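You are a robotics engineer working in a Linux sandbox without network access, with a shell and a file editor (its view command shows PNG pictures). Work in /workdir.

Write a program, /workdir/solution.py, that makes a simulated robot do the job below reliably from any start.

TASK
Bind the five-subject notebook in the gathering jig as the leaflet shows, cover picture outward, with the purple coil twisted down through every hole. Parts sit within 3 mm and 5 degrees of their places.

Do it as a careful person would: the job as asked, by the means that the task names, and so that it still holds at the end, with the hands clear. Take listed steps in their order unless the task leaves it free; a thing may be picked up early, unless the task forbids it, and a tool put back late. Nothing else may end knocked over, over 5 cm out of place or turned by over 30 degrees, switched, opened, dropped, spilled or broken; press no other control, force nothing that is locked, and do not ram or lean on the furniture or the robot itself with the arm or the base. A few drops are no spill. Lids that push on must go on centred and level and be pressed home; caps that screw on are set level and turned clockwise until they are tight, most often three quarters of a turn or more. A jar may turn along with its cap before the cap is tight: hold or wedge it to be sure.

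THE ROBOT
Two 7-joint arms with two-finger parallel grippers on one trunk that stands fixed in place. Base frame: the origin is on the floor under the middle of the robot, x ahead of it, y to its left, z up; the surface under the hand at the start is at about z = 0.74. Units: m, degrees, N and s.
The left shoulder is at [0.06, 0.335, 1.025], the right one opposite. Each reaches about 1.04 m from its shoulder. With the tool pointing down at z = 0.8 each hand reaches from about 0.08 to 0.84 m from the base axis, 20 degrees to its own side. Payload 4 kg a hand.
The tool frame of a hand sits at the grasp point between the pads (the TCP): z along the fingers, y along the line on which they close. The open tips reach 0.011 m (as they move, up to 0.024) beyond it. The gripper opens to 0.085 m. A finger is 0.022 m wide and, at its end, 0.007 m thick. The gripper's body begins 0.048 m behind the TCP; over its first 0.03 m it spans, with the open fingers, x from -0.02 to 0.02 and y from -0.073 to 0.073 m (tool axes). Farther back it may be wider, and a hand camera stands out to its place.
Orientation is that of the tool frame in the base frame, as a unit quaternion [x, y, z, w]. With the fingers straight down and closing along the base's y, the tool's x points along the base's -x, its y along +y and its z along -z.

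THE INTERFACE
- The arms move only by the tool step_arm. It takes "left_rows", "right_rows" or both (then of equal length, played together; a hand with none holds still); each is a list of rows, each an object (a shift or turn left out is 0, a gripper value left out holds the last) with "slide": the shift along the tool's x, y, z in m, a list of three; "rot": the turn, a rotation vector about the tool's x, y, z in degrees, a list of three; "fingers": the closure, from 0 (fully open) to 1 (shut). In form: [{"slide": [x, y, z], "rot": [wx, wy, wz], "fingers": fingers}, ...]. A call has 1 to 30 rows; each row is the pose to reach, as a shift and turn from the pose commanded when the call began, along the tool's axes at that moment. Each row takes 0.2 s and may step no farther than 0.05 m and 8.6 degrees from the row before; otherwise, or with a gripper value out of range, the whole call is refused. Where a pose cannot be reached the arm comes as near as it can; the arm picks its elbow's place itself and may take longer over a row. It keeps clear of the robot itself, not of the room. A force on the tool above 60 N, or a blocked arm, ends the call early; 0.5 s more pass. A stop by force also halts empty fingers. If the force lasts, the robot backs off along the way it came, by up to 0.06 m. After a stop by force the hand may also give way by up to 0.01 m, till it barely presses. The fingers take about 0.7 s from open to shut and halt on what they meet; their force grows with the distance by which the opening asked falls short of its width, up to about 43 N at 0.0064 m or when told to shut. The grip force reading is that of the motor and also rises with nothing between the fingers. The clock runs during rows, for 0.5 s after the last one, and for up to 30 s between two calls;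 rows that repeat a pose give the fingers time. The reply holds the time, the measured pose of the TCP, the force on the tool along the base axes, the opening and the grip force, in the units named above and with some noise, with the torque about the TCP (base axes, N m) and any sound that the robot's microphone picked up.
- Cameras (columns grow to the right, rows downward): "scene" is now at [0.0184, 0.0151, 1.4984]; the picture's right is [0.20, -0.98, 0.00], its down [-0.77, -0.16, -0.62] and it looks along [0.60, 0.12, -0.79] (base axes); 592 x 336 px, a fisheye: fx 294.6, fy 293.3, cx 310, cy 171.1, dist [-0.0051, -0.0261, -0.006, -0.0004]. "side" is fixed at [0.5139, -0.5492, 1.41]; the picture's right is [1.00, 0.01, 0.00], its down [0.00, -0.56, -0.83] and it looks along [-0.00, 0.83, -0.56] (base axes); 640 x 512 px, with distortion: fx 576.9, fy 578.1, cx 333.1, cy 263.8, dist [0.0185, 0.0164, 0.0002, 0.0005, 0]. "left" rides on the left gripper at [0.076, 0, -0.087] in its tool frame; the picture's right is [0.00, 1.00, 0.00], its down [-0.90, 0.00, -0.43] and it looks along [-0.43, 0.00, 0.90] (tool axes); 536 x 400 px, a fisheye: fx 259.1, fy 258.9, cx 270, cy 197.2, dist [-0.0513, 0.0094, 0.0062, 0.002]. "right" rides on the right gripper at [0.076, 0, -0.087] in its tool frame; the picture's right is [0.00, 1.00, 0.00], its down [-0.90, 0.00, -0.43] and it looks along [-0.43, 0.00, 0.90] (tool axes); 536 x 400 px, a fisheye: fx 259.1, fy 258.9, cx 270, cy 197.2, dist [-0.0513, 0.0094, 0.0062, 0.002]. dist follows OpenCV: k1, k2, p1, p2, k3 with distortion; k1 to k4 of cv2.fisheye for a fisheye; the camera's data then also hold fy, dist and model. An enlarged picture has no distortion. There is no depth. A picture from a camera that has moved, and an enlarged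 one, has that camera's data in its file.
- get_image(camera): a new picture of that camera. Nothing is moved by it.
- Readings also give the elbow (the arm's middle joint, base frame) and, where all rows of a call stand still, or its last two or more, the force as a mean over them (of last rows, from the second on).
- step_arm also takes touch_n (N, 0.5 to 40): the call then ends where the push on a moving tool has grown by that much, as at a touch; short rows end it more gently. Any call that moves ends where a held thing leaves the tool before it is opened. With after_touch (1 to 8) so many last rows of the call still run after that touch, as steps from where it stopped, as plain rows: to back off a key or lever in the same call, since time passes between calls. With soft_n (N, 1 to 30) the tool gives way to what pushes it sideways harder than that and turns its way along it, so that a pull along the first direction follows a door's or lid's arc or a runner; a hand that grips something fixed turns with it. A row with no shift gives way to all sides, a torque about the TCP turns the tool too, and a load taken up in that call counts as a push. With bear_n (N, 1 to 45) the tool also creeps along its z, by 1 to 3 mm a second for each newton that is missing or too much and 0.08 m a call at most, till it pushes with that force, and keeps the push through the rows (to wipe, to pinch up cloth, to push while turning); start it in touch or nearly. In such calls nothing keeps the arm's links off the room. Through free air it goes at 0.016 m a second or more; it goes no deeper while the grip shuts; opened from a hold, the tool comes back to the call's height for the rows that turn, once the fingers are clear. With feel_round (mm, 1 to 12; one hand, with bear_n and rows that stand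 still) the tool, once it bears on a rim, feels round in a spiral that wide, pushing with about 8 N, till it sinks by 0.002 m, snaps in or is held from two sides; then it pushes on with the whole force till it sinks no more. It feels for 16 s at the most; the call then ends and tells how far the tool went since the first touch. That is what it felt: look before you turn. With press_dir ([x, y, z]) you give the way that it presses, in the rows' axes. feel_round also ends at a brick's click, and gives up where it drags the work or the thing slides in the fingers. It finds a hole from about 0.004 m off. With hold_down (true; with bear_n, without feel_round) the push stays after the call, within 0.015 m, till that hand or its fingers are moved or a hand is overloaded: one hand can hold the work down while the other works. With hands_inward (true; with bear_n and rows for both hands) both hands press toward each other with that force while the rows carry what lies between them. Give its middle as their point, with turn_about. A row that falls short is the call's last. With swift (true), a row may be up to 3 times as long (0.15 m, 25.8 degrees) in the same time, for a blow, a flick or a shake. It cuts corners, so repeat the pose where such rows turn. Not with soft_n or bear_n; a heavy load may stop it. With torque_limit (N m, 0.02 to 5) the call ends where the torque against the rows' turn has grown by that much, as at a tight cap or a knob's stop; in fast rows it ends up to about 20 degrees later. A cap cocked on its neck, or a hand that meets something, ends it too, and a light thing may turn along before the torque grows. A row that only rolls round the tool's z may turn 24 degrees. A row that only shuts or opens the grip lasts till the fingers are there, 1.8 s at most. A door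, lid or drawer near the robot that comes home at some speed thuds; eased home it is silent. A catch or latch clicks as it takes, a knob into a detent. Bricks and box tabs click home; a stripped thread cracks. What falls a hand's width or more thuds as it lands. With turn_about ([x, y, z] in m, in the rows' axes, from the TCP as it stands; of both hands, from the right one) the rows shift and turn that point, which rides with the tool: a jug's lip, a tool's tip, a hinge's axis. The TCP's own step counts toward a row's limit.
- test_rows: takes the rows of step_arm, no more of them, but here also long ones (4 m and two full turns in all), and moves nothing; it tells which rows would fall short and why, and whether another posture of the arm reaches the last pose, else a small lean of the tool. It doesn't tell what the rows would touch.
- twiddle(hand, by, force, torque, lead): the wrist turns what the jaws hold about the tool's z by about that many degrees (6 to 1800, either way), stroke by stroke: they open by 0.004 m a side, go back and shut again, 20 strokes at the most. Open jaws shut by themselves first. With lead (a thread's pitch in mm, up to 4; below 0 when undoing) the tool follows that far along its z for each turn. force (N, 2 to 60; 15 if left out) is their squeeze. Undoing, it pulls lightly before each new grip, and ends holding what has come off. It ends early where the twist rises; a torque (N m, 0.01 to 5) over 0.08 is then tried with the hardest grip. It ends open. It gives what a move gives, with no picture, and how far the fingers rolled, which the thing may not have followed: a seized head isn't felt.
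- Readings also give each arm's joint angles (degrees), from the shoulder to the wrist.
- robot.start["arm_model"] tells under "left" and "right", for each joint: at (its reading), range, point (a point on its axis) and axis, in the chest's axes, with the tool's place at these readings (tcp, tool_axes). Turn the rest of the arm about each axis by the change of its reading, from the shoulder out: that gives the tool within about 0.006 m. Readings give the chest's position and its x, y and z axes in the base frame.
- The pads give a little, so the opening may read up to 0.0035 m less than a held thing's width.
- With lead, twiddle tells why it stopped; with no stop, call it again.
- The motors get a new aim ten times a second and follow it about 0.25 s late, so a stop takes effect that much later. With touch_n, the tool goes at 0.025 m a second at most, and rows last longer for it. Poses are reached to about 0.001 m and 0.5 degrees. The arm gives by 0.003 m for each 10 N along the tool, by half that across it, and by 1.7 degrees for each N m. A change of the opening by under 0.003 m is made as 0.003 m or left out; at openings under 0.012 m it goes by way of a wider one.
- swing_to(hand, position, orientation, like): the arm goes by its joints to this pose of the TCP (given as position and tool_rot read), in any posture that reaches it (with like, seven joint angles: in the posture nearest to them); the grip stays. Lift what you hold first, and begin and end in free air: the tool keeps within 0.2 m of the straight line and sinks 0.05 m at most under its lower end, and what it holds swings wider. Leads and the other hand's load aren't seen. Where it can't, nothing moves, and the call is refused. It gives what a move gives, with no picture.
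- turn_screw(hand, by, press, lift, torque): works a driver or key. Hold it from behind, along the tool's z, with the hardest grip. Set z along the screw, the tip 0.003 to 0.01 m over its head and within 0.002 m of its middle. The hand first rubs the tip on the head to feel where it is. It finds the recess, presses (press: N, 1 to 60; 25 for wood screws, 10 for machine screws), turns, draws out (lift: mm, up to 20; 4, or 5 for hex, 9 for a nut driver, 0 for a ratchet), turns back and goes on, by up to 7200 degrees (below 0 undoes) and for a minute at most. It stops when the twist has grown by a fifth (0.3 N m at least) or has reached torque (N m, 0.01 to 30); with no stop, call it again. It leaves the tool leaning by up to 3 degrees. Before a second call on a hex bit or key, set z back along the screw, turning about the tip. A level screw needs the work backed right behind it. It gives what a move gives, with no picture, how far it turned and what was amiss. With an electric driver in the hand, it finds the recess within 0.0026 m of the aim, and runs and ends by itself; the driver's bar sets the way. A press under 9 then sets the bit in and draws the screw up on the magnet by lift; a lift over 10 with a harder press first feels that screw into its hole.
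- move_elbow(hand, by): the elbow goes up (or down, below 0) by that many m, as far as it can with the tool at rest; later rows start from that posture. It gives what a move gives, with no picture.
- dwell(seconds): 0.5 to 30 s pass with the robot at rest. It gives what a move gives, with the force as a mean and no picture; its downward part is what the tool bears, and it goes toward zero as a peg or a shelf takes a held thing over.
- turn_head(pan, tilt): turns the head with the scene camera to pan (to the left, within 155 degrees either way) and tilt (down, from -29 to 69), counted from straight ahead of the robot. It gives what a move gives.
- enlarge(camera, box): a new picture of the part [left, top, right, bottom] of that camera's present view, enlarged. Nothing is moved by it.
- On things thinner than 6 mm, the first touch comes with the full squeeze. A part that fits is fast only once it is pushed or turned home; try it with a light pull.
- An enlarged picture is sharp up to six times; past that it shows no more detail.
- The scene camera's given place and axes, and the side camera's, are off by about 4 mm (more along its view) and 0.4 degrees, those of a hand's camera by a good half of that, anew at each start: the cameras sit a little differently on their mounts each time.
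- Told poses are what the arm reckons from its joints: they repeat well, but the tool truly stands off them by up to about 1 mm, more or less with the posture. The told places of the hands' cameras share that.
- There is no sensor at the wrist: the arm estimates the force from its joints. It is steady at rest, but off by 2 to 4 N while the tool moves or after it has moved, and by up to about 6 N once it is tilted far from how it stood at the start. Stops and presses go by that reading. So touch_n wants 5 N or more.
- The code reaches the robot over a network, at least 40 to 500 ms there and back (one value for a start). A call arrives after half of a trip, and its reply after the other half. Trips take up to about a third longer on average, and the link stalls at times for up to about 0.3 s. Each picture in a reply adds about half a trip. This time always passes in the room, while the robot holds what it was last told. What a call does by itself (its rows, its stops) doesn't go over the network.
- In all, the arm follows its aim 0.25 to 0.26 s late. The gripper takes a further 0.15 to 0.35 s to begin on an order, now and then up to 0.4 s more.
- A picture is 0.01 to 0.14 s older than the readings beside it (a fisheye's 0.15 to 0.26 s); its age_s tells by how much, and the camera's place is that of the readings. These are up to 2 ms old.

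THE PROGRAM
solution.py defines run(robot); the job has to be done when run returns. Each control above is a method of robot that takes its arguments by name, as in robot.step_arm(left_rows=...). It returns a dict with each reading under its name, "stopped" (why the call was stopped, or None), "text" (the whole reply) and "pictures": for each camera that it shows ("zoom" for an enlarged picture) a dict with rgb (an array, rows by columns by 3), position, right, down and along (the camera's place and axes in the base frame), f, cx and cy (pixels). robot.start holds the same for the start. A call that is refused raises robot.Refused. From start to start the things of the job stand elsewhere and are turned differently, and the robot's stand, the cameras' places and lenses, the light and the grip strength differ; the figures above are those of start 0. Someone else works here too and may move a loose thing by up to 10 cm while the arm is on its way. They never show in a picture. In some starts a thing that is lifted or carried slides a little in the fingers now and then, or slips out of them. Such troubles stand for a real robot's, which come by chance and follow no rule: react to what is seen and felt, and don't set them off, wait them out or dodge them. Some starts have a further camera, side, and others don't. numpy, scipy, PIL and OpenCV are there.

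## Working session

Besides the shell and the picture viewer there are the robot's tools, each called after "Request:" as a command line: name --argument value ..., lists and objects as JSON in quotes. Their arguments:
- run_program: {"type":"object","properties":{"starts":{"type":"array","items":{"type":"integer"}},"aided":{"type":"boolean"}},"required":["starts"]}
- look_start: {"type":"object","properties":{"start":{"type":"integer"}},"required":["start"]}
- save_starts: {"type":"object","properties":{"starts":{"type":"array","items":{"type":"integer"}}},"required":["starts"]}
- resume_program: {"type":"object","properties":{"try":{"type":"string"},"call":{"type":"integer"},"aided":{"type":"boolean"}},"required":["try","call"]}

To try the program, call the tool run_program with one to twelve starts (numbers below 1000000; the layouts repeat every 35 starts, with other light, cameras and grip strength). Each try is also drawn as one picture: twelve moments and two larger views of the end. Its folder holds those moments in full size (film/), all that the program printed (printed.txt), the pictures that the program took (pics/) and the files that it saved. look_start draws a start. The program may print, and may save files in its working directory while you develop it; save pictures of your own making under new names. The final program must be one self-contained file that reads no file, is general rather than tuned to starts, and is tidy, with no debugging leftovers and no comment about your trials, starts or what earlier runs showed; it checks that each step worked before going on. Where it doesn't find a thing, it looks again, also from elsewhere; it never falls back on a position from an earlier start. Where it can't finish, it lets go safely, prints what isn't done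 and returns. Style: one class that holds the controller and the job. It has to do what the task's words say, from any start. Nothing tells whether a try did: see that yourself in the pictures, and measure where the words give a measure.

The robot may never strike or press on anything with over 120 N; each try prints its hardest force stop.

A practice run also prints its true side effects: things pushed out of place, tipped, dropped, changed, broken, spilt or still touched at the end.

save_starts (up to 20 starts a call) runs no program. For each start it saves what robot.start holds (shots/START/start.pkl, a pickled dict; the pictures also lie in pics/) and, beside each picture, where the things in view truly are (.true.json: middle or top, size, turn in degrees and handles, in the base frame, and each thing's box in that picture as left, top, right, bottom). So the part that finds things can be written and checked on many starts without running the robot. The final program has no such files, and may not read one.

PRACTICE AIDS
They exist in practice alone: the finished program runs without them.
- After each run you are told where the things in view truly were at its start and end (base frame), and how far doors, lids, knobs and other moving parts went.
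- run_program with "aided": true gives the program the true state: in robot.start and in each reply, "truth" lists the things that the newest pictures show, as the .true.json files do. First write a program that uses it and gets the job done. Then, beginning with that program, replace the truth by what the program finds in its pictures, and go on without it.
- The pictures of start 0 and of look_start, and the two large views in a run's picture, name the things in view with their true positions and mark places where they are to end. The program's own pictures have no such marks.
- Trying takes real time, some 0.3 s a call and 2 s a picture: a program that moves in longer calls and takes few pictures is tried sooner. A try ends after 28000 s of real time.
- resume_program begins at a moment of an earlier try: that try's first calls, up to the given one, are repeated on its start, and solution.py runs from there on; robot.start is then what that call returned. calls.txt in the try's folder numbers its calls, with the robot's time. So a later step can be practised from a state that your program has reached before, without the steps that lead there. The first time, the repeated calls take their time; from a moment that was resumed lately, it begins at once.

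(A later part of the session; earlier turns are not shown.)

```bash
cd /workdir && cat src/60_thread.py src/70_run.py src/dev.py
```

```text
    # ------------------------------------------------------------ twisting the coil in

    def gauge(self, wide=False):
        """Measures with the right camera how the coil stands on the spine and how far its tip has
        come. Returns by how much the tip lags and how far the cover has been dragged along."""
        if self.steadying:
            shot = self.look("right")
        else:
            tip = track(self.phase)[2, 3]
            shot = self.zoom("right", moved(self.seen, box(-0.015, 0.015, -0.04, 0.015,
                                                           min(0.09, tip - 0.01), max(0.15, tip + 0.08))))
        shot["give"] = SHOT_GIVE / 10
        screens = [self.stack_body(), self.jig_body()]
        cover = best_fit([shot], [
            body(SHEETS["cover"], self.seen @ COVER_PLACE @ shift(x, y), (1, 2, 1, 0.5, 0.5, 0.5))
            for x, y in ((0, 0), (-0.001, 0.002), (-0.001, 0.004))], screens)[0]
        screens.append(cover)
        expected = self.seen @ self.lean @ track(self.phase)
        coil = body(COIL, expected, (2, 2, 2, 1.5, 1.5, 0.05))
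        fit([shot], [coil], (3, 3, 2, 1.2, 0.8, 0.6), screens)
        if wide or coil["support"] < 0.4:
            guesses = [body(COIL, expected @ shift(*offset), (3, 3, 3, 2, 2, 0.05)) for offset in
                       itertools.product((-0.005, 0, 0.005), (-0.005, 0, 0.005), (-0.003, 0, 0.003))]
            coil = best_fit([shot], guesses + [coil], screens)[0]
        self.log.append(dict(gauge=dict(shot,tones=0,rgb=0,jpg=cv2.imencode('.jpg',shot['rgb'],[1,93])[1]),seen=self.seen,expected=expected,pose=coil['pose'],phase=self.phase,azimuth=self.azimuth,steadying=self.steadying)) #dev
        if wide: self.note([shot],[coil,cover],screens) #dev
        if coil["support"] < 0.2:
            raise Setback("the coil is not seen on the spine")
        self.lean = inv(self.seen) @ coil["pose"] @ inv(track(self.phase))
        lag = tip_lag(shot, coil["pose"], screens) if coil["support"] > 0.4 else 0
        self.phase += lag
        corner = (0, HOLE_Y, max(0.07, track(self.phase)[2, 3]))
        drag = moved(inv(self.seen @ COVER_PLACE) @ cover["pose"], corner) - corner
        M=shift(z=(max(0,track(self.phase)[2,3])+TOP_HOLE)/2); print(' %5d az %d coil'%(self.phase,self.azimuth),mm(inv(M)@self.lean@M)[:5].round(1),'%.2f'%coil['support'],'cover',(drag*1000).round(1),'%.2f'%cover['support'],'lag %d'%lag,'F',self.reading['left_contact_force'],'w',self.opening('left'),'t',self.reading['time_s']) #dev
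        return lag, (drag[1] - drag[0]) / np.sqrt(2)

    def sweep(self, by, aim):
        """The left hand sets the coil off its track by aim, turns it clockwise by that much and
        has it gauged."""
        grasp = inv(self.spine @ self.lean @ track(self.phase)) @ self.aim["left"]
        part = round(self.azimuth / 20), round(by / 20), self.steadying
        drift = self.drifts.get(part, np.zeros(6))
        error = untwist(inv(aim) @ self.lean)
        shares = np.r_[0, np.linspace(0, 1, int(abs(by) / 7) + 2), 1]
        poses = [self.spine @ aim @ twist(error * (i == 0) / 2 - drift * share)
                 @ track(self.phase - by * share) @ grasp for i, share in enumerate(shares)]
        if not self.follow("left", poses):
            print('STOPPED sweep',self.reading['stopped']) #dev
            by -= np.sign(by) * min(abs(by), apart(self.aim["left"], poses[-1])[1])
        self.phase, self.azimuth, self.lean = self.phase - by, self.azimuth - by, aim
        lag, drag = self.gauge()
        if by > 30 and abs(lag) < 10:
            drift = drift + 0.4 * untwist(inv(aim) @ self.lean)
            middle = np.linalg.norm(moved(twist(drift), (0, 0, 0.12)) - (0, 0, 0.12))
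            self.drifts[part] = drift / max(1, middle / 0.003, np.linalg.norm(drift[3:]) / 0.025)
        return lag, drag

    def regrip(self, backward):
        """Takes the coil anew at the start of a stroke, or at its end to turn backward."""
        top = track(self.phase)[2, 3] + COIL_LENGTH
        if self.steadying and top < 0.245:
            self.stop_cover()
        if self.steadying:
            self.grip("right", COIL_GRIP)
        if top > 0.172:
            self.stroke = (-130, -250)
            grasps = [coil_grasp(max(top - 0.028, 0.177), 0, tilt) for tilt in (15, 30, 40)]
        else:
            self.stroke = (-240, -300)
            grasps = [shift(0.006) @ coil_grasp(top - 0.016, 0, 0)]
        start, end = self.stroke[::-1] if backward else self.stroke
        for grasp in grasps:
            back, forth = [[self.spine @ turn(z=azimuth) @ grasp for azimuth in
                            np.linspace(a, b, int(abs(a - b) / 8) + 2)]
                           for a, b in ((self.azimuth, start), (start, end))]
            postures = self.play("left", self.joints("left"), back + forth)
            if (postures and min(joints[3] for joints in postures) > 0.4
                    and self.room("left", postures, 0.045, ("stack",)) > 0.005):
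                break
        else:
            raise Setback("the left hand has no room to turn the coil")
        print('regrip',round(top,4),np.degrees(np.arccos(-grasp[2,2])).round(),self.reading['left_joint angles']) #dev
        self.grip("left", 0.042 if self.steadying else 0.055)
        self.move("left", *back)
        self.grip("left", COIL_GRIP)
        if self.opening("left") < COIL_GRIP + 0.0005:
            raise Setback("the left hand has lost the coil")
        if self.steadying:
            self.grip("right", 0.036)
        self.azimuth, self.lean = start, np.eye(4)
        self.gauge()

    def stop_way(self):
        """The right tool's poses from the coil to where a fingertip stands just before the cover."""
        front = self.seen @ shift(-0.035) @ inv(self.seen)
        stop = (self.seen @ shift(-STACK / 2 - 0.001, -0.045, 0.115) @ turn(z=-135) @ turn(y=258)
                @ turn(z=180) @ shift(0, 0.007, -TIP))
        off = self.hold_pose() @ shift(z=-0.045)
        return [off, front @ off, front @ stop, stop]

    def stop_cover(self):
        """The right hand leaves the coil to the holes and keeps the tip from pushing the cover off."""
        off, front, before, stop = self.stop_way()
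        self.move("right", off, front, step=0.015)
        self.move("right", before, opening=0)
        self.move("right", stop, step=0.008)
        self.steadying = False
        self.anchor_on_jig()

    def twist_in(self):
        """Turns the coil in, stroke by stroke. Where its tip misses a hole, it is turned back and
        tried again a little to one side."""
        misses, reached, back = 0, self.phase, False
        while self.phase > FINISH + 4:
            left = self.stroke[0] - self.azimuth if back else self.azimuth - self.stroke[1]
            if left < 25 or self.opening("left") < COIL_GRIP + 0.0005:
                self.regrip(back)
                left = 60
            most = 60 if self.phase < -360 else 30
            by = -min(60, left) if back else min(most, left, self.phase - FINISH)
            aside = 0.0007 * np.array([(0, 0), (1, 0), (0, -1), (-1, 0), (0, 1)])[misses % 5]
            lift = 0.0003 + 0.0008 * np.clip(-1 - self.phase / 100, 0, 1)
            lag, drag = self.sweep(by, shift(0, 0.0003 + aside[0], lift + aside[1]))
            back = by > 0 and (lag > 25 or drag > 0.0045)
            if back: print('BACK %d %d %.4f'%(self.phase,lag,drag)); self.truth() #dev
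            if self.phase < reached - 360:
                misses, reached = 0, self.phase
            misses += back
            if misses > 10:
                raise Setback("the coil's tip does not go through hole %d" % (1 - self.phase // 360))
            if int(self.phase//1500)!=int((self.phase+by)//1500): self.truth(); keep(self,'p%d'%(-1500*((self.phase+by)//1500))) #dev

    def inspect(self):
        """Tells whether the coil, let go, is all the way in, and it and the cover in their places."""
        _, drag = self.gauge()
        coil = body(COIL, self.seen @ self.lean @ track(self.phase), (1, 1, 1, 0.3, 0.3, 0.05))
        shot = self.zoom("right", moved(self.seen, box(-0.02, 0.02, -0.02, 0.02, 0.11, 0.17)))
        screens = [body(sheet_shape(STACK), self.seen @ inv(SPINE))]
        fit([shot], [coil], (2, 1.2, 0.8), screens)
        self.phase += tail_lag(shot, coil["pose"])
        middle = shift(z=HEIGHT / 2)
        distance, angle = apart(middle, self.lean @ middle)
        print('INSPECT',round(self.phase-FINISH,1),round(1000*distance,1),round(angle,1),round(1000*drag,1),round(coil['support'],2)); self.note([shot],[coil],screens); self.truth(); self.log.append(dict(tip=shot,seen=self.seen,pose=coil['pose'])) #dev
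        return abs(self.phase - FINISH) < 3 and distance < 0.0025 and angle < 3 and drag < 0.0022

    def finish(self):
        """Rocks the coil toward the fence, which draws the board and the cover into line, lets go
        of it and checks the book; what is amiss is set right."""
        before = self.stop_way()[2]
        self.move("right", before, shift(z=0.04) @ before, step=0.01)
        self.anchor_on_jig()
        self.gauge()
        for _ in range(6):
            for x in (0.0015, -0.0015, 0):
                self.sweep(0, shift(x, -0.0005))
            self.grip("left", 0.055)
            held, above, aside = (self.spine @ shift(x, 0, z) @ inv(self.spine) @ self.aim["left"]
                                  for x, z in ((0, 0), (0, 0.04), (-0.02, 0.055)))
            self.move("left", above, aside, step=0.01)
            if self.inspect():
                return
            self.move("left", above, held, step=0.01)
            self.regrip(self.phase < FINISH)
            self.sweep(np.clip(self.phase - FINISH, -60, 60), shift(0, 0.0003, 0.0003))
        raise Setback("the coil and the cover do not sit quite in their places")

    # ------------------------------------------------------------ the job

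    def withdraw(self):
        """Lets go and takes the hands clear."""
        for hand in HANDS:
            if self.opening(hand) > 0.001:
                self.grip(hand, max(0.042, self.opening(hand)))
            if self.tool(hand)[2, 3] < 1:
                self.move(hand, self.aim[hand] @ shift(z=-0.06), step=0.015, touch_n=10)
        for hand in HANDS:
            self.park(hand)

    def bind(self):
        steps = {"finding the things": self.survey, "gathering the sheets": self.gather,
                 "squaring the stack": self.square_stack, "bringing the coil": self.start_coil,
                 "twisting the coil in": self.twist_in, "the last check": self.finish}
        for number, step in enumerate(steps.values()):
            try:
                step()
                keep(self,step.__name__) #dev
            except (Setback, self.robot.Refused) as reason:
                print("Not done: %s (%s)." % (", ".join(list(steps)[number:]), reason))
                print("SETBACK",reason,self.reading['time_s']); keep(self,'end') #dev
                break
        try:
            self.withdraw()
        except (Setback, self.robot.Refused) as reason:
            print("The hands could not be parked (%s)." % reason)
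            print("NOPARK",reason) #dev


def run(robot):
    Binder(robot).bind()
    say(([l for l in open('log.txt') if l.startswith('   T')] or [''])[-1].strip()) #dev


import pickle
np.set_printoptions(precision=4, suppress=True, linewidth=170)
def show(b, h, tag=''):
    l=b.reading; print(tag,h[0],l['time_s'],l[h+'_position'],'F',l[h+'_contact_force'],'T',l[h+'_ft_torque'],'w',l[h+'_gripper_width'],'j7',l[h+'_joint angles'][6],l['stopped'] or '')
def mm(M): v=untwist(M); return np.round(np.r_[v[:3]*1000,np.degrees(v[3:])],2)
def overlay(shots, things, name=None, screens=(), scale=1.3):
    ims=[]
    for s in shots:
        im=cv2.resize(np.ascontiguousarray(s['rgb'][:,:,::-1]),None,fx=scale,fy=scale,interpolation=cv2.INTER_CUBIC); im=(255*(im/255.)**.75).astype(np.uint8)
        for t,c in zip(things,[(0,0,255),(0,255,0),(0,255,255),(255,0,255),(255,255,0)]*3):
            for u,v in (in_view(s,s['eye'],t,list(things)+list(screens))[1]+.5)*scale-.5: cv2.circle(im,(int(u+.5),int(v+.5)),1,c,-1)
        ims.append(im)
    H=max(i.shape[0] for i in ims); M=np.concatenate([np.pad(i,((0,H-i.shape[0]),(0,0),(0,0))) for i in ims],1)
    if name: cv2.imwrite(name,M)
    return M
def dump(name,obj):
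    def strip(o):
        if isinstance(o,dict): return {k:strip(v) for k,v in o.items() if k!='tones'}
        if isinstance(o,(list,tuple)): return [strip(v) for v in o]
        return o
    pickle.dump(strip(obj),open(name,'wb'))
def undump(name):
    def fill(o):
        if isinstance(o,dict):
            o={k:fill(v) for k,v in o.items()}
            if 'jpg' in o: o['rgb']=cv2.imdecode(o.pop('jpg'),1)
            if 'rgb' in o: o['tones']=tones(o['rgb'])
        elif isinstance(o,list): o=[fill(v) for v in o]
        return o
    return fill(pickle.load(open(name,'rb')))
def resumed(robot,start):
    st=pickle.load(open(f'/workdir/shots/{start}/start.pkl','rb')); s=dict(robot.start); s['arm_model']=st['arm_model']; s['pictures']=st['pictures']
    class R:
        Refused=robot.Refused
        def __getattr__(_,k): return getattr(robot,k)
    r=R(); r.start=s; return Binder(r)
def truth(r): print('   T',[(u['name'][:5],u['centre'],u['yaw'],u['tilt']) for u in r['truth'] if u['size'][1] in(.148,.171)])
def tr(r): print('   T',' '.join('(%d %d %d|%d %d)'%(u['centre'][0]*1000+.5-550,u['centre'][1]*1000+.5-189,u['centre'][2]*1000+.5-843,u['yaw']+90,u['tilt']) for u in r['truth'] if u['size'][1] in(.148,.171)))
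def sheet_of(ims,name,cols=4):
    ims=[cv2.resize(i,(500,500)) for i in ims]; ims+=[0*ims[0]]*(-len(ims)%cols)
    cv2.imwrite(name,np.concatenate([np.concatenate(ims[k:k+cols],1) for k in range(0,len(ims),cols)],0)[:,:,::-1])
def load_shot(b,f):
    import json; d=json.load(open(f[:-4]+'.json')); d['rgb']=np.ascontiguousarray(cv2.imread(f)[:,:,::-1]); cam=f.split('_')[-1][:-4]
    return b.shot(cam if cam!='zoom' else d.get('camera',b.zcam),d)

Binder.log=[]; Binder.count=0
def _note(self,shots,things,screens=()):
    self.count+=1; cv2.imwrite('n%03d.jpg'%self.count,overlay(shots,things,screens=screens,scale=1)); print('   [n%03d t%.0f]'%(self.count,self.reading['time_s']))
def _truth(self):
    T=self.robot.get_image(camera='scene').get('truth')
    if not T: return
    J=shift(round((self.jig[0,3]-.008)/.05)*.05+.008,round((self.jig[1,3]+.008)/.05)*.05-.008,.74)@POCKET; out=[]
    for u in T:
        if u['size'][1] in(.148,.171):
            p=moved(inv(J),u['centre'])*1000-(0,0,74)
            if abs(p[1])<100 or u['tilt'] not in (80,92): out.append('%s(%.1f %.1f %.1f|%d %d)'%(u['name'][0],*p,u['yaw']+90,u['tilt']))
    print('   T',' '.join(out))
Binder.note=_note; Binder.truth=_truth
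STATE='aim lens mount jig jigs racks waiting colours gathered coil'.split()
def save_state(b,name='state.pkl'): dump(name,{k:v for k,v in b.__dict__.items() if k not in('robot','reading')})
def load_state(robot,f):
    b=Binder.__new__(Binder); b.__dict__.update(undump(f)); b.robot=robot; b.reading=robot.start; return b
import builtins
say=builtins.print
if not globals().get('OFFLINE') and not __import__('os').path.exists('/workdir/src/10_head.py') or __import__('os').getcwd()!='/workdir':
    def print(*a,**k):
        with open('log.txt','a') as f: say(*a,**k,file=f)
        if a and isinstance(a[0],str) and a[0].strip()[:4].isupper() and len(a[0].strip())>3: say(*a,**k)
def keep(b,name):
    log,b.log=b.log,[]
    if name!='survey': dump(name+'_log.pkl',log)
    b.last={k:v for k,v in b.reading.items() if k not in('pictures','truth')}; save_state(b,name+'.pkl'); print('saved',name,b.reading['time_s'])
```

```bash
cd /workdir && cat src/10_head.py src/20_vision.py
```

```text
"""Gathers the five-subject notebook in its jig and twists the coil down through the holes.

Poses are 4 x 4 matrices in the base frame; lengths are in metres, angles in degrees. The frames
of the jig, the racks and the sheets have x toward their back, y to their left and z up.
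"""
import itertools

import cv2
import numpy as np
from scipy.optimize import linear_sum_assignment
from scipy.spatial import ConvexHull
from scipy.spatial.distance import cdist
from scipy.spatial.transform import Rotation

HANDS = ("left", "right")
inv = np.linalg.inv


# ---------------------------------------------------------------- geometry

def shift(x=0.0, y=0.0, z=0.0):
    matrix = np.eye(4)
    matrix[:3, 3] = x, y, z
    return matrix


def twist(vector):
    """The pose given by a shift and a rotation vector (radians)."""
    matrix = shift(*vector[:3])
    matrix[:3, :3] = cv2.Rodrigues(np.array(vector[3:], float))[0]
    return matrix


def untwist(matrix):
    return np.r_[matrix[:3, 3], Rotation.from_matrix(matrix[:3, :3]).as_rotvec()]


def turn(x=0.0, y=0.0, z=0.0):
    return twist(np.radians([0, 0, 0, x, y, z]))


def frame(origin, x_axis, z_axis):
    """The pose at origin with that z axis and its x axis as near as may be to x_axis."""
    z = np.array(z_axis, float) / np.linalg.norm(z_axis)
    y = np.cross(z, x_axis)
    y /= np.linalg.norm(y)
    matrix = shift(*origin)
    matrix[:3, :3] = np.stack([np.cross(y, z), y, z], 1)
    return matrix


def moved(matrix, points):
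    return np.asarray(points) @ matrix[:3, :3].T + matrix[:3, 3]


def apart(a, b):
    """The distance and the angle between two poses."""
    gap = untwist(inv(a) @ b)
    return np.linalg.norm(gap[:3]), np.degrees(np.linalg.norm(gap[3:]))


def between(start, goals, step, angle):
    """Poses from start through all goals, at most that step and that angle apart."""
    poses = []
    for goal in goals:
        distance, turned = apart(start, goal)
        count = int(max(distance / step, turned / angle)) + 1
        gap = untwist(inv(start) @ goal)
        poses += [start @ twist(gap * (i + 1) / count) for i in range(count)]
        start = goal
    return poses


def prism(profile, y0, y1, place=np.eye(4)):
    """The corners of a convex (x, z) profile drawn out along y."""
    return moved(place, [(x, y, z) for y in (y0, y1) for x, z in profile])


def box(x0, x1, y0, y1, z0, z1, place=np.eye(4)):
    return prism([(x0, z0), (x1, z0), (x1, z1), (x0, z1)], y0, y1, place)


def planes_of(corners):
    return np.unique(np.round(ConvexHull(corners).equations, 7), axis=0)


def circle(radius, count, place):
    angles = np.linspace(0, 2 * np.pi, count + 1)
    return moved(place, np.stack([np.cos(angles), np.sin(angles), 0 * angles], 1) * radius)


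def shape(prisms, markings=(), spacing=0.003):
    """Points along the edges of some prisms and along marked lines, with their tangents, the
    normals of the two faces that meet at each, and the prisms as solids."""
    points, tangents, faces, solids = [], [], [], []

    def sample(a, b, normals):
        length = np.linalg.norm(b - a)
        count = max(1, int(length / spacing))
        points.extend(a + (b - a) * (i + 0.5) / count for i in range(count))
        tangents.extend([(b - a) / length] * count)
        faces.extend([normals] * count)

    for corners in prisms:
        planes = planes_of(corners)
        solids.append(planes)
        n = len(corners) // 2
        for i in range(n):
            j = (i + 1) % n
            for a, b in corners[[(i, j), (n + i, n + j), (i, n + i)], :]:
                nearest = np.argsort(np.abs(planes @ np.r_[(a + b) / 2, 1]))
                sample(a, b, planes[nearest[:2], :3])
    for line in markings:
        for a, b in zip(line, line[1:]):
            sample(a, b, np.zeros((2, 3)))
    return {"points": np.array(points), "tangents": np.array(tangents), "faces": np.array(faces),
            "solids": solids, "wire": False}


def joined(*parts):
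    """One shape made of several, each given with its pose."""
    return {"points": np.concatenate([moved(pose, part["points"]) for part, pose in parts]),
            "tangents": np.concatenate([part["tangents"] @ pose[:3, :3].T for part, pose in parts]),
            "faces": np.concatenate([part["faces"] @ pose[:3, :3].T for part, pose in parts]),
            "solids": [planes @ inv(pose) for part, pose in parts for planes in part["solids"]],
            "wire": False}


def blocked(points, eye, solids):
    """Which points have one of the solids between them and the eye."""
    hidden = np.zeros(len(points), bool)
    for planes in solids:
        depth = points @ planes[:, :3].T + planes[:, 3] + 0.0003
        slope = (eye - points) @ planes[:, :3].T
        reach = -depth / np.where(slope == 0, 1e-12, slope)
        enters = np.where(slope < 0, reach, 0).max(1).clip(0)
        leaves = np.where(slope >= 0, reach, 1).min(1).clip(None, 1)
        hidden |= enters < leaves
    return hidden


# ---------------------------------------------------------------- the things of the job

TABLE = 0.74
LEAN = 10.0                        # the pocket of the jig and the slots of the racks lean back
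WIDTH, HEIGHT = 0.105, 0.148       # of every sheet
HOLE_Y, TOP_HOLE, HOLES = 0.0447, 0.1410, 15
PITCH, COIL_RADIUS, TURNS = 0.00967, 0.01395, 17.5
COIL_LENGTH = PITCH * TURNS
THICKNESS = {"back board": 0.0018, "green": 0.0024, "blue": 0.0024, "pink": 0.0024,
             "yellow": 0.0024, "white": 0.0024, "cover": 0.0018}
ORDER = tuple(THICKNESS)           # as the leaflet shows them, from the back to the front
STACK = sum(THICKNESS.values())
COLOURS = {"back board": (-0.12, 0.12, 0.13), "green": (-0.17, 0.01, -0.51),     # as tones, less
           "blue": (0.16, -0.5, 0.14), "pink": (0.02, 0.2, 0.65),                # their mean
           "yellow": (0.06, 0.77, -0.45), "white": (0.36, -0.05, 0.2),
           "cover": (-0.32, -0.55, -0.16)}

TILTED = turn(y=LEAN)
POCKET = TILTED @ shift(-0.005, -0.0031, 0.030)      # middle of the back wall's foot, for a sheet
POCKET_DEPTH, FRONT_WALL, PAD = 0.0173, 0.0593, -0.013
SPINE = shift(-STACK / 2, HOLE_Y + 0.0126, 0)        # the axis of the bound coil, in the pocket
COVER_PLACE = inv(SPINE) @ shift(THICKNESS["cover"] - STACK)         # as seen from that axis
FINISH = -16 * 360                 # the phase of the coil's tip once it is through every hole
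COIL_GRIP = 0.027                  # the opening asked of fingers that hold the coil
BITE = 0.018                       # how far the fingers reach over the top edge of a sheet
SLOTS = {"left": (-0.021, 0.041, 0.103), "right": (-0.083, -0.021, 0.041, 0.103)}
PEG = shift(-0.097, 0, 0.0128)                       # the coil's foot, in the left rack


def slot_place(slot):
    """Where a sheet stands in a rack."""
    return shift(slot, 0, 0.089) @ TILTED @ shift(0.001, 0, -HEIGHT / 2)


def jig_shape():
    fence = [(-0.06, 0.03), (-0.0556, 0.03), (-0.0556, 0.0995), (-0.0584, 0.1044), (-0.06, 0.1044)]
    front = [(-0.0284, 0.03), (-0.0223, 0.03), (-0.0223, 0.0809), (-0.0263, 0.0893),
             (-0.0284, 0.0893)]
    prisms = [box(-0.0547, 0.0547, -0.087, 0.087, 0, 0.006),
              box(-0.005, 0.0007, -0.06, 0.0277, 0.03, 0.1339, TILTED),
              prism(front, -0.06, 0.0277, TILTED),
              box(-0.0284, 0.0007, -0.06, 0.0338, 0.0242, 0.03, TILTED),
              prism(fence, 0.005, 0.0224, TILTED @ turn(z=90)),
              box(-0.0317, 0.0057, 0.0342, 0.0738, 0.014, 0.017, TILTED)]
    label = np.array([(-0.0508, -0.0473), (-0.0347, -0.0473), (-0.0347, 0.0426),
                      (-0.0508, 0.0426), (-0.0508, -0.0473)])
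    screws = [circle(0.0046, 8, shift(x, y, 0.0065))
              for x in (-0.045, 0.045) for y in (-0.0777, 0.0777)]
    return shape(prisms, [np.c_[label, [0.0063] * 5]] + screws)


def sheet_shape(thickness):
    """A sheet, or a stack of them, whose origin is the middle of its lower back edge."""
    holes = [circle(0.0025, 6, shift(-thickness, HOLE_Y, TOP_HOLE - i * PITCH) @ turn(y=90))
             for i in range(HOLES)]
    return shape([box(-thickness, 0, -WIDTH / 2, WIDTH / 2, 0, HEIGHT)], holes)


def lip(slot):
    """The solid that hides the foot of a sheet in a rack."""
    return planes_of(box(-0.012, 0.004, -0.06, 0.06, -0.004, 0.014, slot_place(slot)))


def rack_shape(slots):
    """A rack with sheets in these slots."""
    rack = joined((shape([box(-0.125, 0.125, -0.06, 0.06, 0, 0.012)]), np.eye(4)),
                  *[(sheet_shape(0.002), slot_place(slot)) for slot in slots])
    rack["solids"] += [lip(slot) for slot in slots]
    return rack


def helix(turns):
    """Points and tangents of the coil's wire; its lower tip lies on the x axis."""
    angle = 2 * np.pi * np.asarray(turns, float)
    cos, sin = COIL_RADIUS * np.cos(angle), COIL_RADIUS * np.sin(angle)
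    tangents = np.stack([-sin, cos, 0 * angle + PITCH / (2 * np.pi)], 1)
    return (np.stack([cos, sin, PITCH * angle / (2 * np.pi)], 1),
            tangents / np.linalg.norm(tangents, axis=1, keepdims=True))


def coil_shape():
    points, tangents = helix(np.arange(0.05, TURNS, 0.05))
    return {"points": points, "tangents": tangents, "solids": [], "wire": True}


def track(phase):
    """The coil's pose on the spine once its tip has gone round to that angle; clockwise is down,
    and at -90 the tip is in the middle of the top hole."""
    return shift(z=TOP_HOLE + (phase + 90) / 360 * PITCH) @ turn(z=phase)


JIG, COIL = jig_shape(), coil_shape()
SHEETS = {name: sheet_shape(thickness) for name, thickness in THICKNESS.items()}


# ---------------------------------------------------------------- pictures

WIRE_TONE = np.array([-0.5, 0, 1])           # the coil's wire is dark and purple


def pixels(shot, points):
    """Where points given in the camera's axes fall in its picture."""
    x, y, z = np.moveaxis(points, -1, 0)
    if shot.get("model") == "fisheye":
        radius = np.hypot(x, y) + 1e-9
        angle = np.arctan2(radius, z)
        scale = angle * np.polyval(np.r_[shot["dist"][::-1], 1], angle * angle) / radius
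    else:
        scale = 1 / np.maximum(z, 1e-3)
    return np.stack([shot["f"] * x * scale + shot["cx"],
                     shot.get("fy", shot["f"]) * y * scale + shot["cy"]], -1)


def sampled(image, where):
    where = where.astype(np.float32)
    return cv2.remap(image, where[..., 0], where[..., 1], cv2.INTER_LINEAR,
                     borderMode=cv2.BORDER_REPLICATE)


def tones(rgb):
    """Brightness, red over blue, and red and blue over green, as logarithms."""
    red, green, blue = np.moveaxis(np.log(cv2.GaussianBlur(np.float32(rgb), (0, 0), 0.8) + 20), 2, 0)
    return np.dstack([(red + green + blue) / 3, red - blue, red + blue - 2 * green])


def profiles(shot, centres, normals, offsets):
    """The tones across lines in a picture, averaged a little along them."""
    across = centres[:, None] + offsets[:, None] * normals[:, None]
    along = (normals[:, ::-1] * [1, -1])[:, None]
    return sum(sampled(shot["tones"], across + k * along) for k in (-2, -1, 0, 1, 2)) / 5


def find_marks(shot, centres, normals, reach, wire):
    """How far along each normal the clearest edge lies, and how clear it is (0 to 1). With wire,
    a width in pixels, it looks for a purple line instead."""
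    side = max(3, round(2 * wire)) if wire else 1
    count = int(2 * reach) + side + 2
    offsets = np.arange(-count, count + 1) / 2
    tone = profiles(shot, centres, normals, offsets)
    if wire:
        purple = cv2.GaussianBlur(np.float32(tone @ WIRE_TONE), (0, 1), wire / 2)
        strength = purple[:, side:-side] - (purple[:, :-2 * side] + purple[:, 2 * side:]) / 2
    else:
        strength = np.linalg.norm((tone[:, 2:] - tone[:, :-2]) * [1.5, 1.5, 1.0], axis=2)
    offsets = offsets[side + 1:-side - 1]
    before, middle, after = strength[:, :-2], strength[:, 1:-1], strength[:, 2:]
    score = middle * np.exp(-(offsets / reach) ** 2) * ((middle > before) & (middle >= after))
    best = np.arange(len(centres)), score.argmax(1)
    bend = np.minimum(before[best] - 2 * middle[best] + after[best], -1e-9)
    found = offsets[best[1]] + np.clip((before[best] - after[best]) / (4 * bend), -0.5, 0.5)
    return found, np.clip((middle[best] - 0.04) / 0.16, 0, 1) * (score[best] > 0)


def body(form, pose, give=(0, 0, 0, 0, 0, 0)):
    """A shape at a pose, which a fit may change by about give (mm and degrees, in its axes)."""
    return dict(form, pose=pose, give=np.r_[np.array(give[:3]) / 1000, np.radians(give[3:])])


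def shaded(points, eye, balls):
    """Which points have one of the balls between them and the eye."""
    lengths = np.linalg.norm(points - eye, axis=1, keepdims=True)
    centres = balls[:, :3] - eye
    abreast = (points - eye) / lengths @ centres.T
    nearest = abreast.clip(0, lengths)
    return ((centres ** 2).sum(1) + nearest * (nearest - 2 * abreast) < balls[:, 3] ** 2).any(1)


def in_view(shot, eye, thing, others, outline=False):
    """The points of a body that a camera at eye sees: their numbers, their pixels, the normals
    of their lines in the picture and the pixels to a metre there."""
    local = inv(eye) @ thing["pose"]
    points = moved(local, thing["points"])
    centres = pixels(shot, points)
    along = pixels(shot, moved(local, thing["points"] + 1e-4 * thing["tangents"])) - centres
    length = np.linalg.norm(along, axis=1) + 1e-12
    scale = shot["f"] / np.maximum(points[:, 2], 1e-3)
    size = np.array(shot["rgb"].shape[1::-1])
    seen = (length > 3e-5 * scale) & (centres > 5).all(1) & (centres < size - 6).all(1)
    if outline and not thing["wire"]:
        sight = thing["points"] - inv(local)[:3, 3]
        seen &= np.einsum("nfi,ni->nf", thing["faces"], sight).prod(1) < 0
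    seen &= ~shaded(moved(thing["pose"], thing["points"]), eye[:3, 3], shot["arms"])
    for other in list(others) + shot["screens"]:
        into = inv(other["pose"])
        seen[seen] = ~blocked(moved(into @ thing["pose"], thing["points"][seen]),
                              moved(into, eye[:3, 3]), other["solids"])
    normals = along[:, ::-1] * [-1, 1] / length[:, None]
    return np.flatnonzero(seen), centres[seen], normals[seen], scale[seen]


def fit(shots, things, reaches, screens=(), mounts=None):
    """Moves the bodies, and the cameras by their give, till the bodies' edges lie on those in
    the pictures. reaches (mm) tells how far edges are looked for, round by round; screens only
    hide things. With mounts, a give for each camera, their shared errors are fitted and returned.
    Each body gets its new pose and, as support, the share of its points that met an edge."""
    mounts = mounts or {}
    gives = [item["give"] for item in things + shots] + list(mounts.values())
    prior = 1 / np.maximum(np.concatenate(gives), 1e-8) ** 2
    change = np.zeros((len(gives), 6))
    starts = [thing["pose"] for thing in things]
    slots = [[len(things) + i] + [len(things) + len(shots) + k
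                                  for k, name in enumerate(mounts) if name == shot["camera"]]
             for i, shot in enumerate(shots)]

    def eye(i):
        return shots[i]["eye"] @ twist(change[slots[i]].sum(0))

    for reach in reaches:
        marks, met = [], np.zeros((len(things), 2))
        for (i, shot), (j, thing) in itertools.product(enumerate(shots), enumerate(things)):
            seen, centres, normals, scale = in_view(shot, eye(i), thing, things + list(screens),
                                                    outline=reach > 1.2)
            if len(seen) < 4:
                continue
            per_mm = np.median(scale) / 1000
            found, clear = find_marks(shot, centres, normals, max(1.5, reach * per_mm),
                                      1.4 * per_mm * thing["wire"])
            marks.append((i, j, thing["points"][seen], normals, centres + normals * found[:, None],
                          scale, clear / (1 + 1 / per_mm) ** 2))
            met[j] += np.sum((clear > 0.05) & (np.abs(found) < 0.6 + 0.3 * per_mm)), len(seen)
        for _ in range(3):
            normal, slope = np.diag(prior), prior * change.ravel()
            for i, j, points, normals, targets, scale, weight in marks:
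                local = inv(eye(i)) @ things[j]["pose"]
                at = moved(local, points)
                error = ((pixels(shots[i], at) - targets) * normals).sum(1) / scale
                push = np.c_[normals, -(normals * at[:, :2]).sum(1) / at[:, 2]]
                own = push @ local[:3, :3]
                rates = np.zeros((len(points),) + change.shape)
                rates[:, j] = np.c_[own, np.cross(points, own)]
                rates[:, slots[i]] = -np.c_[push, np.cross(at, push)][:, None]
                rates = rates.reshape(len(points), -1)
                weight = weight / (1 + (error / (0.0003 * reach)) ** 2) / (0.0006 * reach) ** 2
                normal += rates.T @ (rates * weight[:, None])
                slope += rates.T @ (error * weight)
            change -= np.linalg.solve(normal, slope).reshape(change.shape)
            for thing, start, step in zip(things, starts, change):
                thing["pose"] = start @ twist(step)
    for thing, (hits, count) in zip(things, met):
        thing["support"] = hits / max(count, 30)
    for i, shot in enumerate(shots):
        shot["eye"] = eye(i)
    return dict(zip(mounts, map(twist, change[len(things) + len(shots):])))


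def best_fit(shots, things, screens=(), reaches=(4, 3, 2, 1.2, 0.8)):
    """Fits each of several guesses by itself and gives them, the best supported first."""
    for thing in things:
        fit([dict(shot) for shot in shots], [thing], reaches, screens)
    return sorted(things, key=lambda thing: -thing["support"])


def search(shot, form, middle, span, yaws, avoid=None):
    """Tries a shape all over the table within span of the middle, at these yaws, and gives the
    pose at which its outline runs best along the picture's edges. It stays 0.1 m from avoid."""
    across, down = (cv2.Sobel(shot["tones"], cv2.CV_32F, *way, scale=1 / 8) for way in ((1, 0), (0, 1)))
    grain = np.dstack([(across ** 2 - down ** 2).sum(2), 2 * (across * down).sum(2)])
    grain /= (across ** 2 + down ** 2).sum(2, keepdims=True) + 0.03 ** 2
    grain = cv2.GaussianBlur(grain, (0, 0), 1.0)
    steps = np.arange(-span, span + 0.001, 0.004)
    spots = np.array([(middle[0] + x, middle[1] + y, TABLE) for x in steps for y in steps])
    if avoid is not None:
        spots = spots[np.linalg.norm(spots - avoid, axis=1) > 0.1]
    into, best = inv(shot["eye"]), (-1, None)
    for yaw in yaws:
        thing = body(form, shift(middle[0], middle[1], TABLE) @ turn(z=yaw))
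        seen, _, normals, _ = in_view(shot, shot["eye"], thing, [thing], outline=True)
        seen, (x, y) = seen[::3], normals[::3].T
        if len(seen) > 10:
            points = moved(into, spots)[:, None] + form["points"][seen] @ (into @ turn(z=yaw))[:3, :3].T
            scores = (sampled(grain, pixels(shot, points)) * np.c_[x * x - y * y, 2 * x * y]).sum(2).mean(1)
            if scores.max() > best[0]:
                best = scores.max(), shift(*spots[scores.argmax()]) @ turn(z=yaw)
    return best


def colour_of(shot, pose):
    """The tones of the upper part of a sheet's face, or None where an arm hides it."""
    face = moved(pose, [(0, y, z) for y in np.linspace(-0.04, 0.03, 8)
                        for z in np.linspace(0.108, 0.138, 6)])
    face = face[~shaded(face, shot["eye"][:3, 3], shot["arms"])]
    if len(face) < 8:
        return None
    return np.median(sampled(shot["tones"], pixels(shot, moved(inv(shot["eye"]), face[None]))), (0, 1))


def tip_lag(shot, pose, screens):
    """By how many degrees the tip of the coil is behind where that pose has it. The wire is told
    by how it looks two turns on; where it is hidden or runs by a later turn, nothing is told."""
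    turns = np.arange(-1, 3, 0.01)
    points, tangents = helix(turns)
    wire = dict(COIL, pose=pose, points=points, tangents=tangents)
    seen, centres, normals, scale = in_view(shot, shot["eye"], wire, screens)
    if not len(seen):
        return 0
    width = max(1.5, 0.0014 * np.median(scale))
    purple = profiles(shot, centres, normals, np.array([-width, 0, width])) @ WIRE_TONE
    on, beside = np.full((2, len(turns)), np.nan)
    on[seen], beside[seen] = purple[:, 1], purple[:, ::2].mean(1)
    crowded = (cdist(centres, centres) < 1.5 * width) & (turns[seen] > turns[seen, None] + 0.1)
    beside[seen[crowded.any(1)]] = np.nan
    (turns, _), (on, later), (beside, _) = (np.split(row, 2) for row in (turns, on, beside))
    usual = (later - beside).clip(0, 0.4)
    score = np.cumsum(np.nan_to_num(usual / 2 - (on - beside).clip(0, usual))) - 2 * np.abs(turns)
    return 360 * min(turns[score > score.max() - 0.3], key=abs)


def tail_lag(shot, pose):
    """The same, more finely, for the coil's upper end where it stands free before the wall."""
    angles = np.arange(-60, 60, 0.5)
    where = pixels(shot, moved(inv(shot["eye"]) @ pose, helix(TURNS + angles / 360)[0][None]))
    purple = sampled(shot["tones"], where)[0, :, 2]
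    on, off = np.median(purple[:30]), np.median(purple[-30:])
    if on - off < 0.15:
        return 0
    return angles[np.cumsum(purple - (on + off) / 2).argmax()] - 2.3     # less the rim of its end
```

```bash
cd /workdir && cat src/30_robot.py
```

```text
# ---------------------------------------------------------------- the robot

TIP = 0.024                        # how far the shut fingers reach beyond the TCP
OPENING, WRIST, ARM_REACH = 0.085, 0.3095, 0.735
HAND_CAMERA = frame((0.076, 0, -0.087), (0, 1, 0), (-0.431, 0, 0.902))
MOUNT_GIVE = np.r_[[0.003] * 3, np.radians([0.3] * 3)]
PARKED = np.radians([0, -22, 0, 129, 0, 73, -90])
SHOT_GIVE = np.r_[[0.0003] * 3, np.radians([0.06] * 3)]


def hand_balls(opening):
    """Centres (tool axes) and radii of balls that cover a hand; the first four are the pads'."""
    w = 1000 * opening
    pairs = [(0, w / 2 + 5, 12, 12), (0, w / 2 + 6, -6, 12), (0, w / 2 + 18, -24 - 0.1 * w, 19),
             (0, 46 + 0.22 * w, -48 - 0.12 * w, 13), (0, 52 + 0.12 * w, -64 - 0.25 * w, 14),
             (0, 18, -66, 24), (0, 20, -88, 25), (58, 22, -151, 29)]
    singles = [(-42, 0, -102, 27), (80, 0, -99, 21), (52, 0, -116, 14), (0, 0, -118, 43),
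               (0, 0, -160, 44), (0, 0, -205, 45), (0, 0, -255, 46)]
    return np.array([(x, side * y, z, r) for x, y, z, r in pairs for side in (1, -1)] + singles) / 1000


def hand_screen(pose, opening):
    """The fingers and the palm, as a body that hides things from the hand's own camera."""
    half = opening / 2
    parts = [box(-0.037, 0.037, -0.04, 0.04, -0.1, -0.052)]
    for side in (1, -1):
        parts += [box(-0.012, 0.012, side * half, side * (half + 0.008), -0.014, TIP),
                  box(-0.014, 0.014, side * half, side * (half + 0.019), -0.02, 0.008),
                  box(-0.02, 0.02, side * half * 0.6, side * (half + 0.04), -0.07, -0.014)]
    return {"pose": pose, "solids": [planes_of(part) for part in parts]}


def block(place, x0, x1, y0, y1, z0, z1):
    """A box to keep clear of: the way into its axes, and its half sizes."""
    low, high = np.array([x0, y0, z0]), np.array([x1, y1, z1])
    return inv(place @ shift(*(low + high) / 2)), (high - low) / 2


def room_left(balls, blocks, others=()):
    """The least distance of some balls from blocks and from other balls."""
    least = np.inf
    if len(blocks):
        into, half = map(np.array, zip(*blocks))
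        local = np.einsum("bij,nj->nbi", into[:, :3, :3], balls[:, :3]) + into[:, :3, 3]
        outside = np.linalg.norm((np.abs(local) - half).clip(0), axis=2)
        least = (outside - balls[:, 3:]).min()
    if len(others):
        spans = np.linalg.norm(balls[:, None, :3] - others[:, :3], axis=2)
        least = min(least, (spans - balls[:, 3:] - others[:, 3]).min())
    return least


def coil_grasp(height, azimuth, tilt, camera_side=1):
    """The tool pose with the middle of the pads on an upright axis at that height, the hand
    standing off toward that azimuth and tilted that far; the camera is above or below it."""
    return (shift(z=height) @ turn(z=azimuth) @ turn(y=180 + tilt) @ turn(z=90 - 90 * camera_side)
            @ shift(z=-0.005))


class Setback(Exception):
    """A step that did not work."""


class Binder:
    """The controller of the two arms and their cameras, and the job that it does with them."""

    def __init__(self, robot):
        self.robot = robot
        self.reading = robot.start
        self.arms = {hand: self.arm_model(hand) for hand in HANDS}
        self.aim = {hand: self.tool(hand) for hand in HANDS}
        self.lens = dict(robot.start["pictures"])
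        self.mount = {camera: np.eye(4) for camera in HANDS + ("scene",)}
        self.jig = None            # as the arm that is named sees it
        self.jigs = {}
        self.racks = {}
        self.waiting = {}          # the rack and the slot of each sheet that is still to take
        self.colours = {}
        self.drawn = dict.fromkeys(HANDS, 0)
        self.gathered = []
        self.coil = None           # its pose while it stands on the peg
        self.spine = None          # the bound coil's axis for the left arm
        self.seen = None           # the same for the right arm and its camera
        self.phase = 0             # how far the coil's tip has gone round
        self.lean = np.eye(4)      # how the coil stands off its track
        self.azimuth = 0           # the side from which the left hand holds it
        self.stroke = (0, 0)       # the azimuths between which that hand may turn it
        self.drifts = {}           # how far each part of a stroke is wont to pull the coil off
        self.steadying = False     # whether the right hand holds it while the left one goes back

    # ------------------------------------------------------------ kinematics

    def arm_model(self, hand):
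        model = self.reading["arm_model"][hand]
        chest = shift(*self.reading["chest position"])
        axes = np.array(model["axis"])
        return {"zero": np.radians(model["at"]), "range": np.radians(model["range"]),
                "points": moved(chest, model["point"]),
                "axes": axes / np.linalg.norm(axes, axis=1, keepdims=True),
                "tool": chest @ frame(model["tcp"], model["tool_axes"][0], model["tool_axes"][2])}

    def tool(self, hand):
        pose = shift(*self.reading[hand + "_position"])
        pose[:3, :3] = Rotation.from_quat(self.reading[hand + "_tool_rot"]).as_matrix()
        return pose

    def joints(self, hand):
        return np.radians(self.reading[hand + "_joint angles"])

    def opening(self, hand):
        return self.reading[hand + "_gripper_width"]

    def chain(self, hand, joints):
        """The tool's pose and the joints' points and axes in a posture."""
        arm = self.arms[hand]
        spin, offset, points, axes = np.eye(3), np.zeros(3), [], []
        for point, axis, angle in zip(arm["points"], arm["axes"], joints - arm["zero"]):
            points.append(spin @ point + offset)
            axes.append(spin @ axis)
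            spin = spin @ cv2.Rodrigues(axis * angle)[0]
            offset = points[-1] - spin @ point
        pose = shift(*offset)
        pose[:3, :3] = spin
        return pose @ arm["tool"], np.array(points), np.array(axes)

    def solve(self, hand, joints, goal, rounds=2):
        """The posture in which the arm gets to a near pose: it moves its joints the least."""
        for _ in range(rounds):
            pose, points, axes = self.chain(hand, joints)
            error = np.r_[goal[:3, 3] - pose[:3, 3], untwist(goal @ inv(pose))[3:]]
            rates = np.c_[np.cross(axes, pose[:3, 3] - points), axes]
            joints = joints + rates @ np.linalg.solve(rates.T @ rates + 1e-4 * np.eye(6), error)
        return joints

    def postures(self, hand, goal):
        """Postures with the elbow up that reach a pose, the elbow swung in or out."""
        arm = self.arms[hand]
        wrist = moved(goal, (0, 0, -WRIST)) - arm["points"][1]
        heading = np.arctan2(wrist[1], wrist[0]) * np.sign(arm["axes"][0, 2])
        found = []
        for swivel in (0, 25, -25, 50, -50):
            joints = np.radians([0, 35, swivel, 65, 0, 70, 0]) + heading * np.eye(7)[0]
            across = (inv(self.chain(hand, joints)[0]) @ goal)[:3, 0]
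            joints[6] = np.arctan2(across[1], across[0]) * (arm["axes"][6] @ arm["tool"][:3, 2])
            for pose in between(self.chain(hand, joints)[0], [goal], 0.06, 15):
                joints = self.solve(hand, joints, pose)
            joints = (self.solve(hand, joints, goal, 4) + np.pi) % (2 * np.pi) - np.pi
            if apart(self.chain(hand, joints)[0], goal)[0] < 0.001:
                found.append(joints)
        return found

    def balls(self, hand, joints, opening):
        """Balls that cover an arm in a posture: those of its hand, then wrist, elbow and links."""
        pose, points, _ = self.chain(hand, joints)
        balls = hand_balls(opening)
        balls[:, :3] = moved(pose, balls[:, :3])
        return np.r_[balls, np.c_[np.linspace(points[5], points[3], 6), [0.055] + [0.05] * 4 + [0.062]],
                     np.c_[np.linspace(points[3], points[1], 7)[1:5], [0.055] * 4]]

    def play(self, hand, joints, goals):
        """The postures through which rows would take an arm, as far as it can follow them."""
        low, high = self.arms[hand]["range"].T
        postures = []
        for pose in between(self.chain(hand, joints)[0], goals, 0.03, 10):
            joints = self.solve(hand, joints, pose)
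            if (joints < low + 0.04).any() or (joints > high - 0.04).any() or joints[3] < 0.25:
                return None
            postures.append(joints)
        return postures

    # ------------------------------------------------------------ keeping clear

    def obstacles(self):
        jig, pocket = self.jig, self.jig @ POCKET
        found = {"table": [block(np.eye(4), -1, 2, -2, 2, 0, TABLE)],
                 "trunk": [block(np.eye(4), -0.2, 0.14, -0.16, 0.16, 0, 1.6)],
                 "wall": [block(jig, -2, 2, 0.345, 1, -1, 2)],
                 "leaflet": [block(jig @ shift(0.18) @ turn(y=22), 0, 0.3, -0.45, 0.35, 0, 0.3)],
                 "jig": [block(jig, -0.055, 0.055, -0.087, 0.087, 0, 0.025),
                         block(pocket, -0.024, 0, -0.057, 0.031, 0, FRONT_WALL),
                         block(pocket, 0, 0.006, -0.057, 0.031, 0, 0.104)],
                 "stack": [block(pocket, -STACK, 0, -WIDTH / 2, WIDTH / 2, 0, HEIGHT)],
                 "racks": [block(rack, -0.125, 0.125, -0.06, 0.06, 0, 0.06)
                           for rack in self.racks.values()]}
        for name, (side, slot) in self.waiting.items():
            found[name] = [block(self.racks[side] @ slot_place(slot),
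                                 -0.003, 0, -WIDTH / 2, WIDTH / 2, 0, HEIGHT)]
        if self.coil is not None:
            found["coil"] = [block(self.coil, -0.016, 0.016, -0.016, 0.016, 0, COIL_LENGTH + 0.002)]
        return found

    def room(self, hand, postures, opening, skip=(), alone=False):
        """How near an arm comes in these postures to things and to the other arm, which counts as
        parked if it is to work alone. Things named in skip are what the fingers work on; only the
        rest of the arm must keep off them."""
        other = HANDS[hand == "left"]
        others = self.balls(other, PARKED if alone else self.joints(other), self.opening(other))
        far, near = [], []
        for name, blocks in self.obstacles().items():
            (near if name in skip else far).extend(blocks)
        least = np.inf
        for joints in postures:
            balls = self.balls(hand, joints, opening)
            least = min(least, room_left(balls, far, others), room_left(balls[6:], near))
        return least

    def plan(self, hand, goals, opening, skip=(), margin=0.005, reach=ARM_REACH - 0.006):
        """A posture from which an arm can go through these poses with room to spare, or None."""
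        wrists = [moved(goal, (0, 0, -WRIST)) - self.arms[hand]["points"][1] for goal in goals]
        if np.linalg.norm(wrists, axis=1).max() > reach:
            return None
        for joints in self.postures(hand, goals[0]):
            postures = abs(joints[4]) < 1.4 and self.play(hand, joints, goals)
            if postures and self.room(hand, postures, opening, skip, alone=True) > margin:
                return joints
        return None

    # ------------------------------------------------------------ moving

    def follow(self, hand, poses, opening=None, **options):
        """Plays poses as rows and tells whether they all ran."""
        while poses:
            start, rows = self.aim[hand], []
            for pose in poses[:30]:
                gap = untwist(inv(start) @ pose)
                if rows and np.linalg.norm(gap[3:]) > 2.9:
                    break
                rows.append({"slide": gap[:3].tolist(), "rot": np.degrees(gap[3:]).tolist()})
                if opening is not None:
                    rows[-1]["fingers"] = float(np.clip(1 - opening / OPENING, 0, 1))
            self.reading = self.robot.step_arm(**{hand + "_rows": rows}, **options)
            self.aim[hand], poses = poses[len(rows) - 1], poses[len(rows):]
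            distance, angle = apart(self.aim[hand], self.tool(hand))
            if self.reading["stopped"] or distance > 0.008 or angle > 4:
                self.aim[hand] = self.tool(hand)
                return False
        return True

    def move(self, hand, *goals, step=0.03, opening=None, **options):
        """Goes straight from goal to goal and comes to rest."""
        poses = between(self.aim[hand], goals, step, min(7, 250 * step))
        return self.follow(hand, poses + poses[-1:], opening, **options)

    def grip(self, hand, opening):
        self.follow(hand, [self.aim[hand]], opening)

    def swing(self, hand, joints, splits=2):
        """Goes to a posture by the joints, in parts if need be, and tells whether it got there."""
        goal = self.chain(hand, joints)[0]
        try:
            self.reading = self.robot.swing_to(
                hand=hand, position=goal[:3, 3].tolist(), like=np.degrees(joints).tolist(),
                orientation=Rotation.from_matrix(goal[:3, :3]).as_quat().tolist())
        except self.robot.Refused:
            print('REFUSED swing',hand,np.degrees(self.joints(hand)).round(),np.degrees(joints).round()) #dev
            return splits > 0 and all(self.swing(hand, stop, splits - 1)
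                                      for stop in ((self.joints(hand) + joints) / 2, joints))
        self.aim[hand] = self.tool(hand) if self.reading["stopped"] else goal
        return not self.reading["stopped"]

    def travel(self, hand, joints):
        """Swings an arm to a posture, by a detour where things stand between."""
        start, opening = self.joints(hand), self.opening(hand)
        up, aside = np.radians(-15) * np.eye(7)[1], np.radians(20) * np.eye(7)[0]
        middle = (start + joints) / 2
        folded = np.r_[PARKED[:6], middle[6]]
        routes = [[], [middle + up], [start + up, joints + up], [middle + up + aside],
                  [middle + up - aside], [folded], [start + up, folded, joints + up]]
        ends = self.room(hand, [start, joints], opening)
        most = min(0.7 * ends, ends - 0.003)
        for wanted, route in itertools.product((0.025, 0.01), routes):
            stops = [start] + route + [joints]
            way = np.concatenate([np.linspace(a, b, 20) for a, b in zip(stops, stops[1:])])
            if self.room(hand, way, opening) >= min(wanted, most):
                if not all(self.swing(hand, stop) for stop in stops[1:]):
                    raise Setback("the %s arm was stopped on its way" % hand)
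                return
        raise Setback("the %s arm has no free way" % hand)

    def park(self, hand):
        if np.abs(self.joints(hand) - PARKED).max() > 0.2:
            self.travel(hand, PARKED)

    # ------------------------------------------------------------ looking

    def shot(self, camera, picture):
        eye = frame(picture["position"], picture["right"], picture["along"]) @ self.mount[camera]
        arms = [self.balls(hand, self.joints(hand), self.opening(hand))
                for hand in HANDS if hand != camera]
        screens = [hand_screen(self.tool(hand), self.opening(hand))
                   for hand in HANDS if hand == camera]
        return dict(picture, camera=camera, eye=eye, tones=tones(picture["rgb"]), give=SHOT_GIVE,
                    arms=np.concatenate(arms), screens=screens)

    def look(self, camera):
        self.lens[camera] = self.robot.get_image(camera=camera)["pictures"][camera]
        return self.shot(camera, self.lens[camera])

    def zoom(self, camera, points):
        """An enlarged picture that just holds these points."""
        lens = self.lens[camera]
        if camera in HANDS:
            eye = self.tool(camera) @ HAND_CAMERA
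        else:
            eye = frame(lens["position"], lens["right"], lens["along"])
        where = pixels(lens, moved(inv(eye @ self.mount[camera]), points))
        size = np.array(lens["rgb"].shape[1::-1])
        half = np.clip(np.ptp(where, axis=0).max() / 2 + 5, size[0] / 13, size[1] / 2)
        middle = np.clip((where.min(0) + where.max(0)) / 2, half, size - half)
        reply = self.robot.enlarge(camera=camera,
                                   box=[int(v) for v in np.r_[middle - half, middle + half]])
        return self.shot(camera, reply["pictures"]["zoom"])

    def look_from(self, hand, views, margin=0.02):
        """Takes an open hand to the first of these poses that it can reach, and gives its number."""
        for number, view in enumerate(views):
            joints = self.plan(hand, [view], OPENING, margin=margin)
            if joints is not None:
                self.travel(hand, joints)
                self.grip(hand, OPENING)
                return number
        raise Setback("the %s camera has no place to look from" % hand)

    @staticmethod
    def viewpoint(target, distance, heading, dip, roll=0):
        """The tool pose whose camera looks at target from that far, toward that heading and that
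        many degrees off straight down; with no roll the fingers lie beyond the target."""
        eye = shift(*target) @ turn(z=heading) @ turn(y=180 - dip) @ turn(z=90 + roll)
        return eye @ shift(z=-distance) @ inv(HAND_CAMERA)
```

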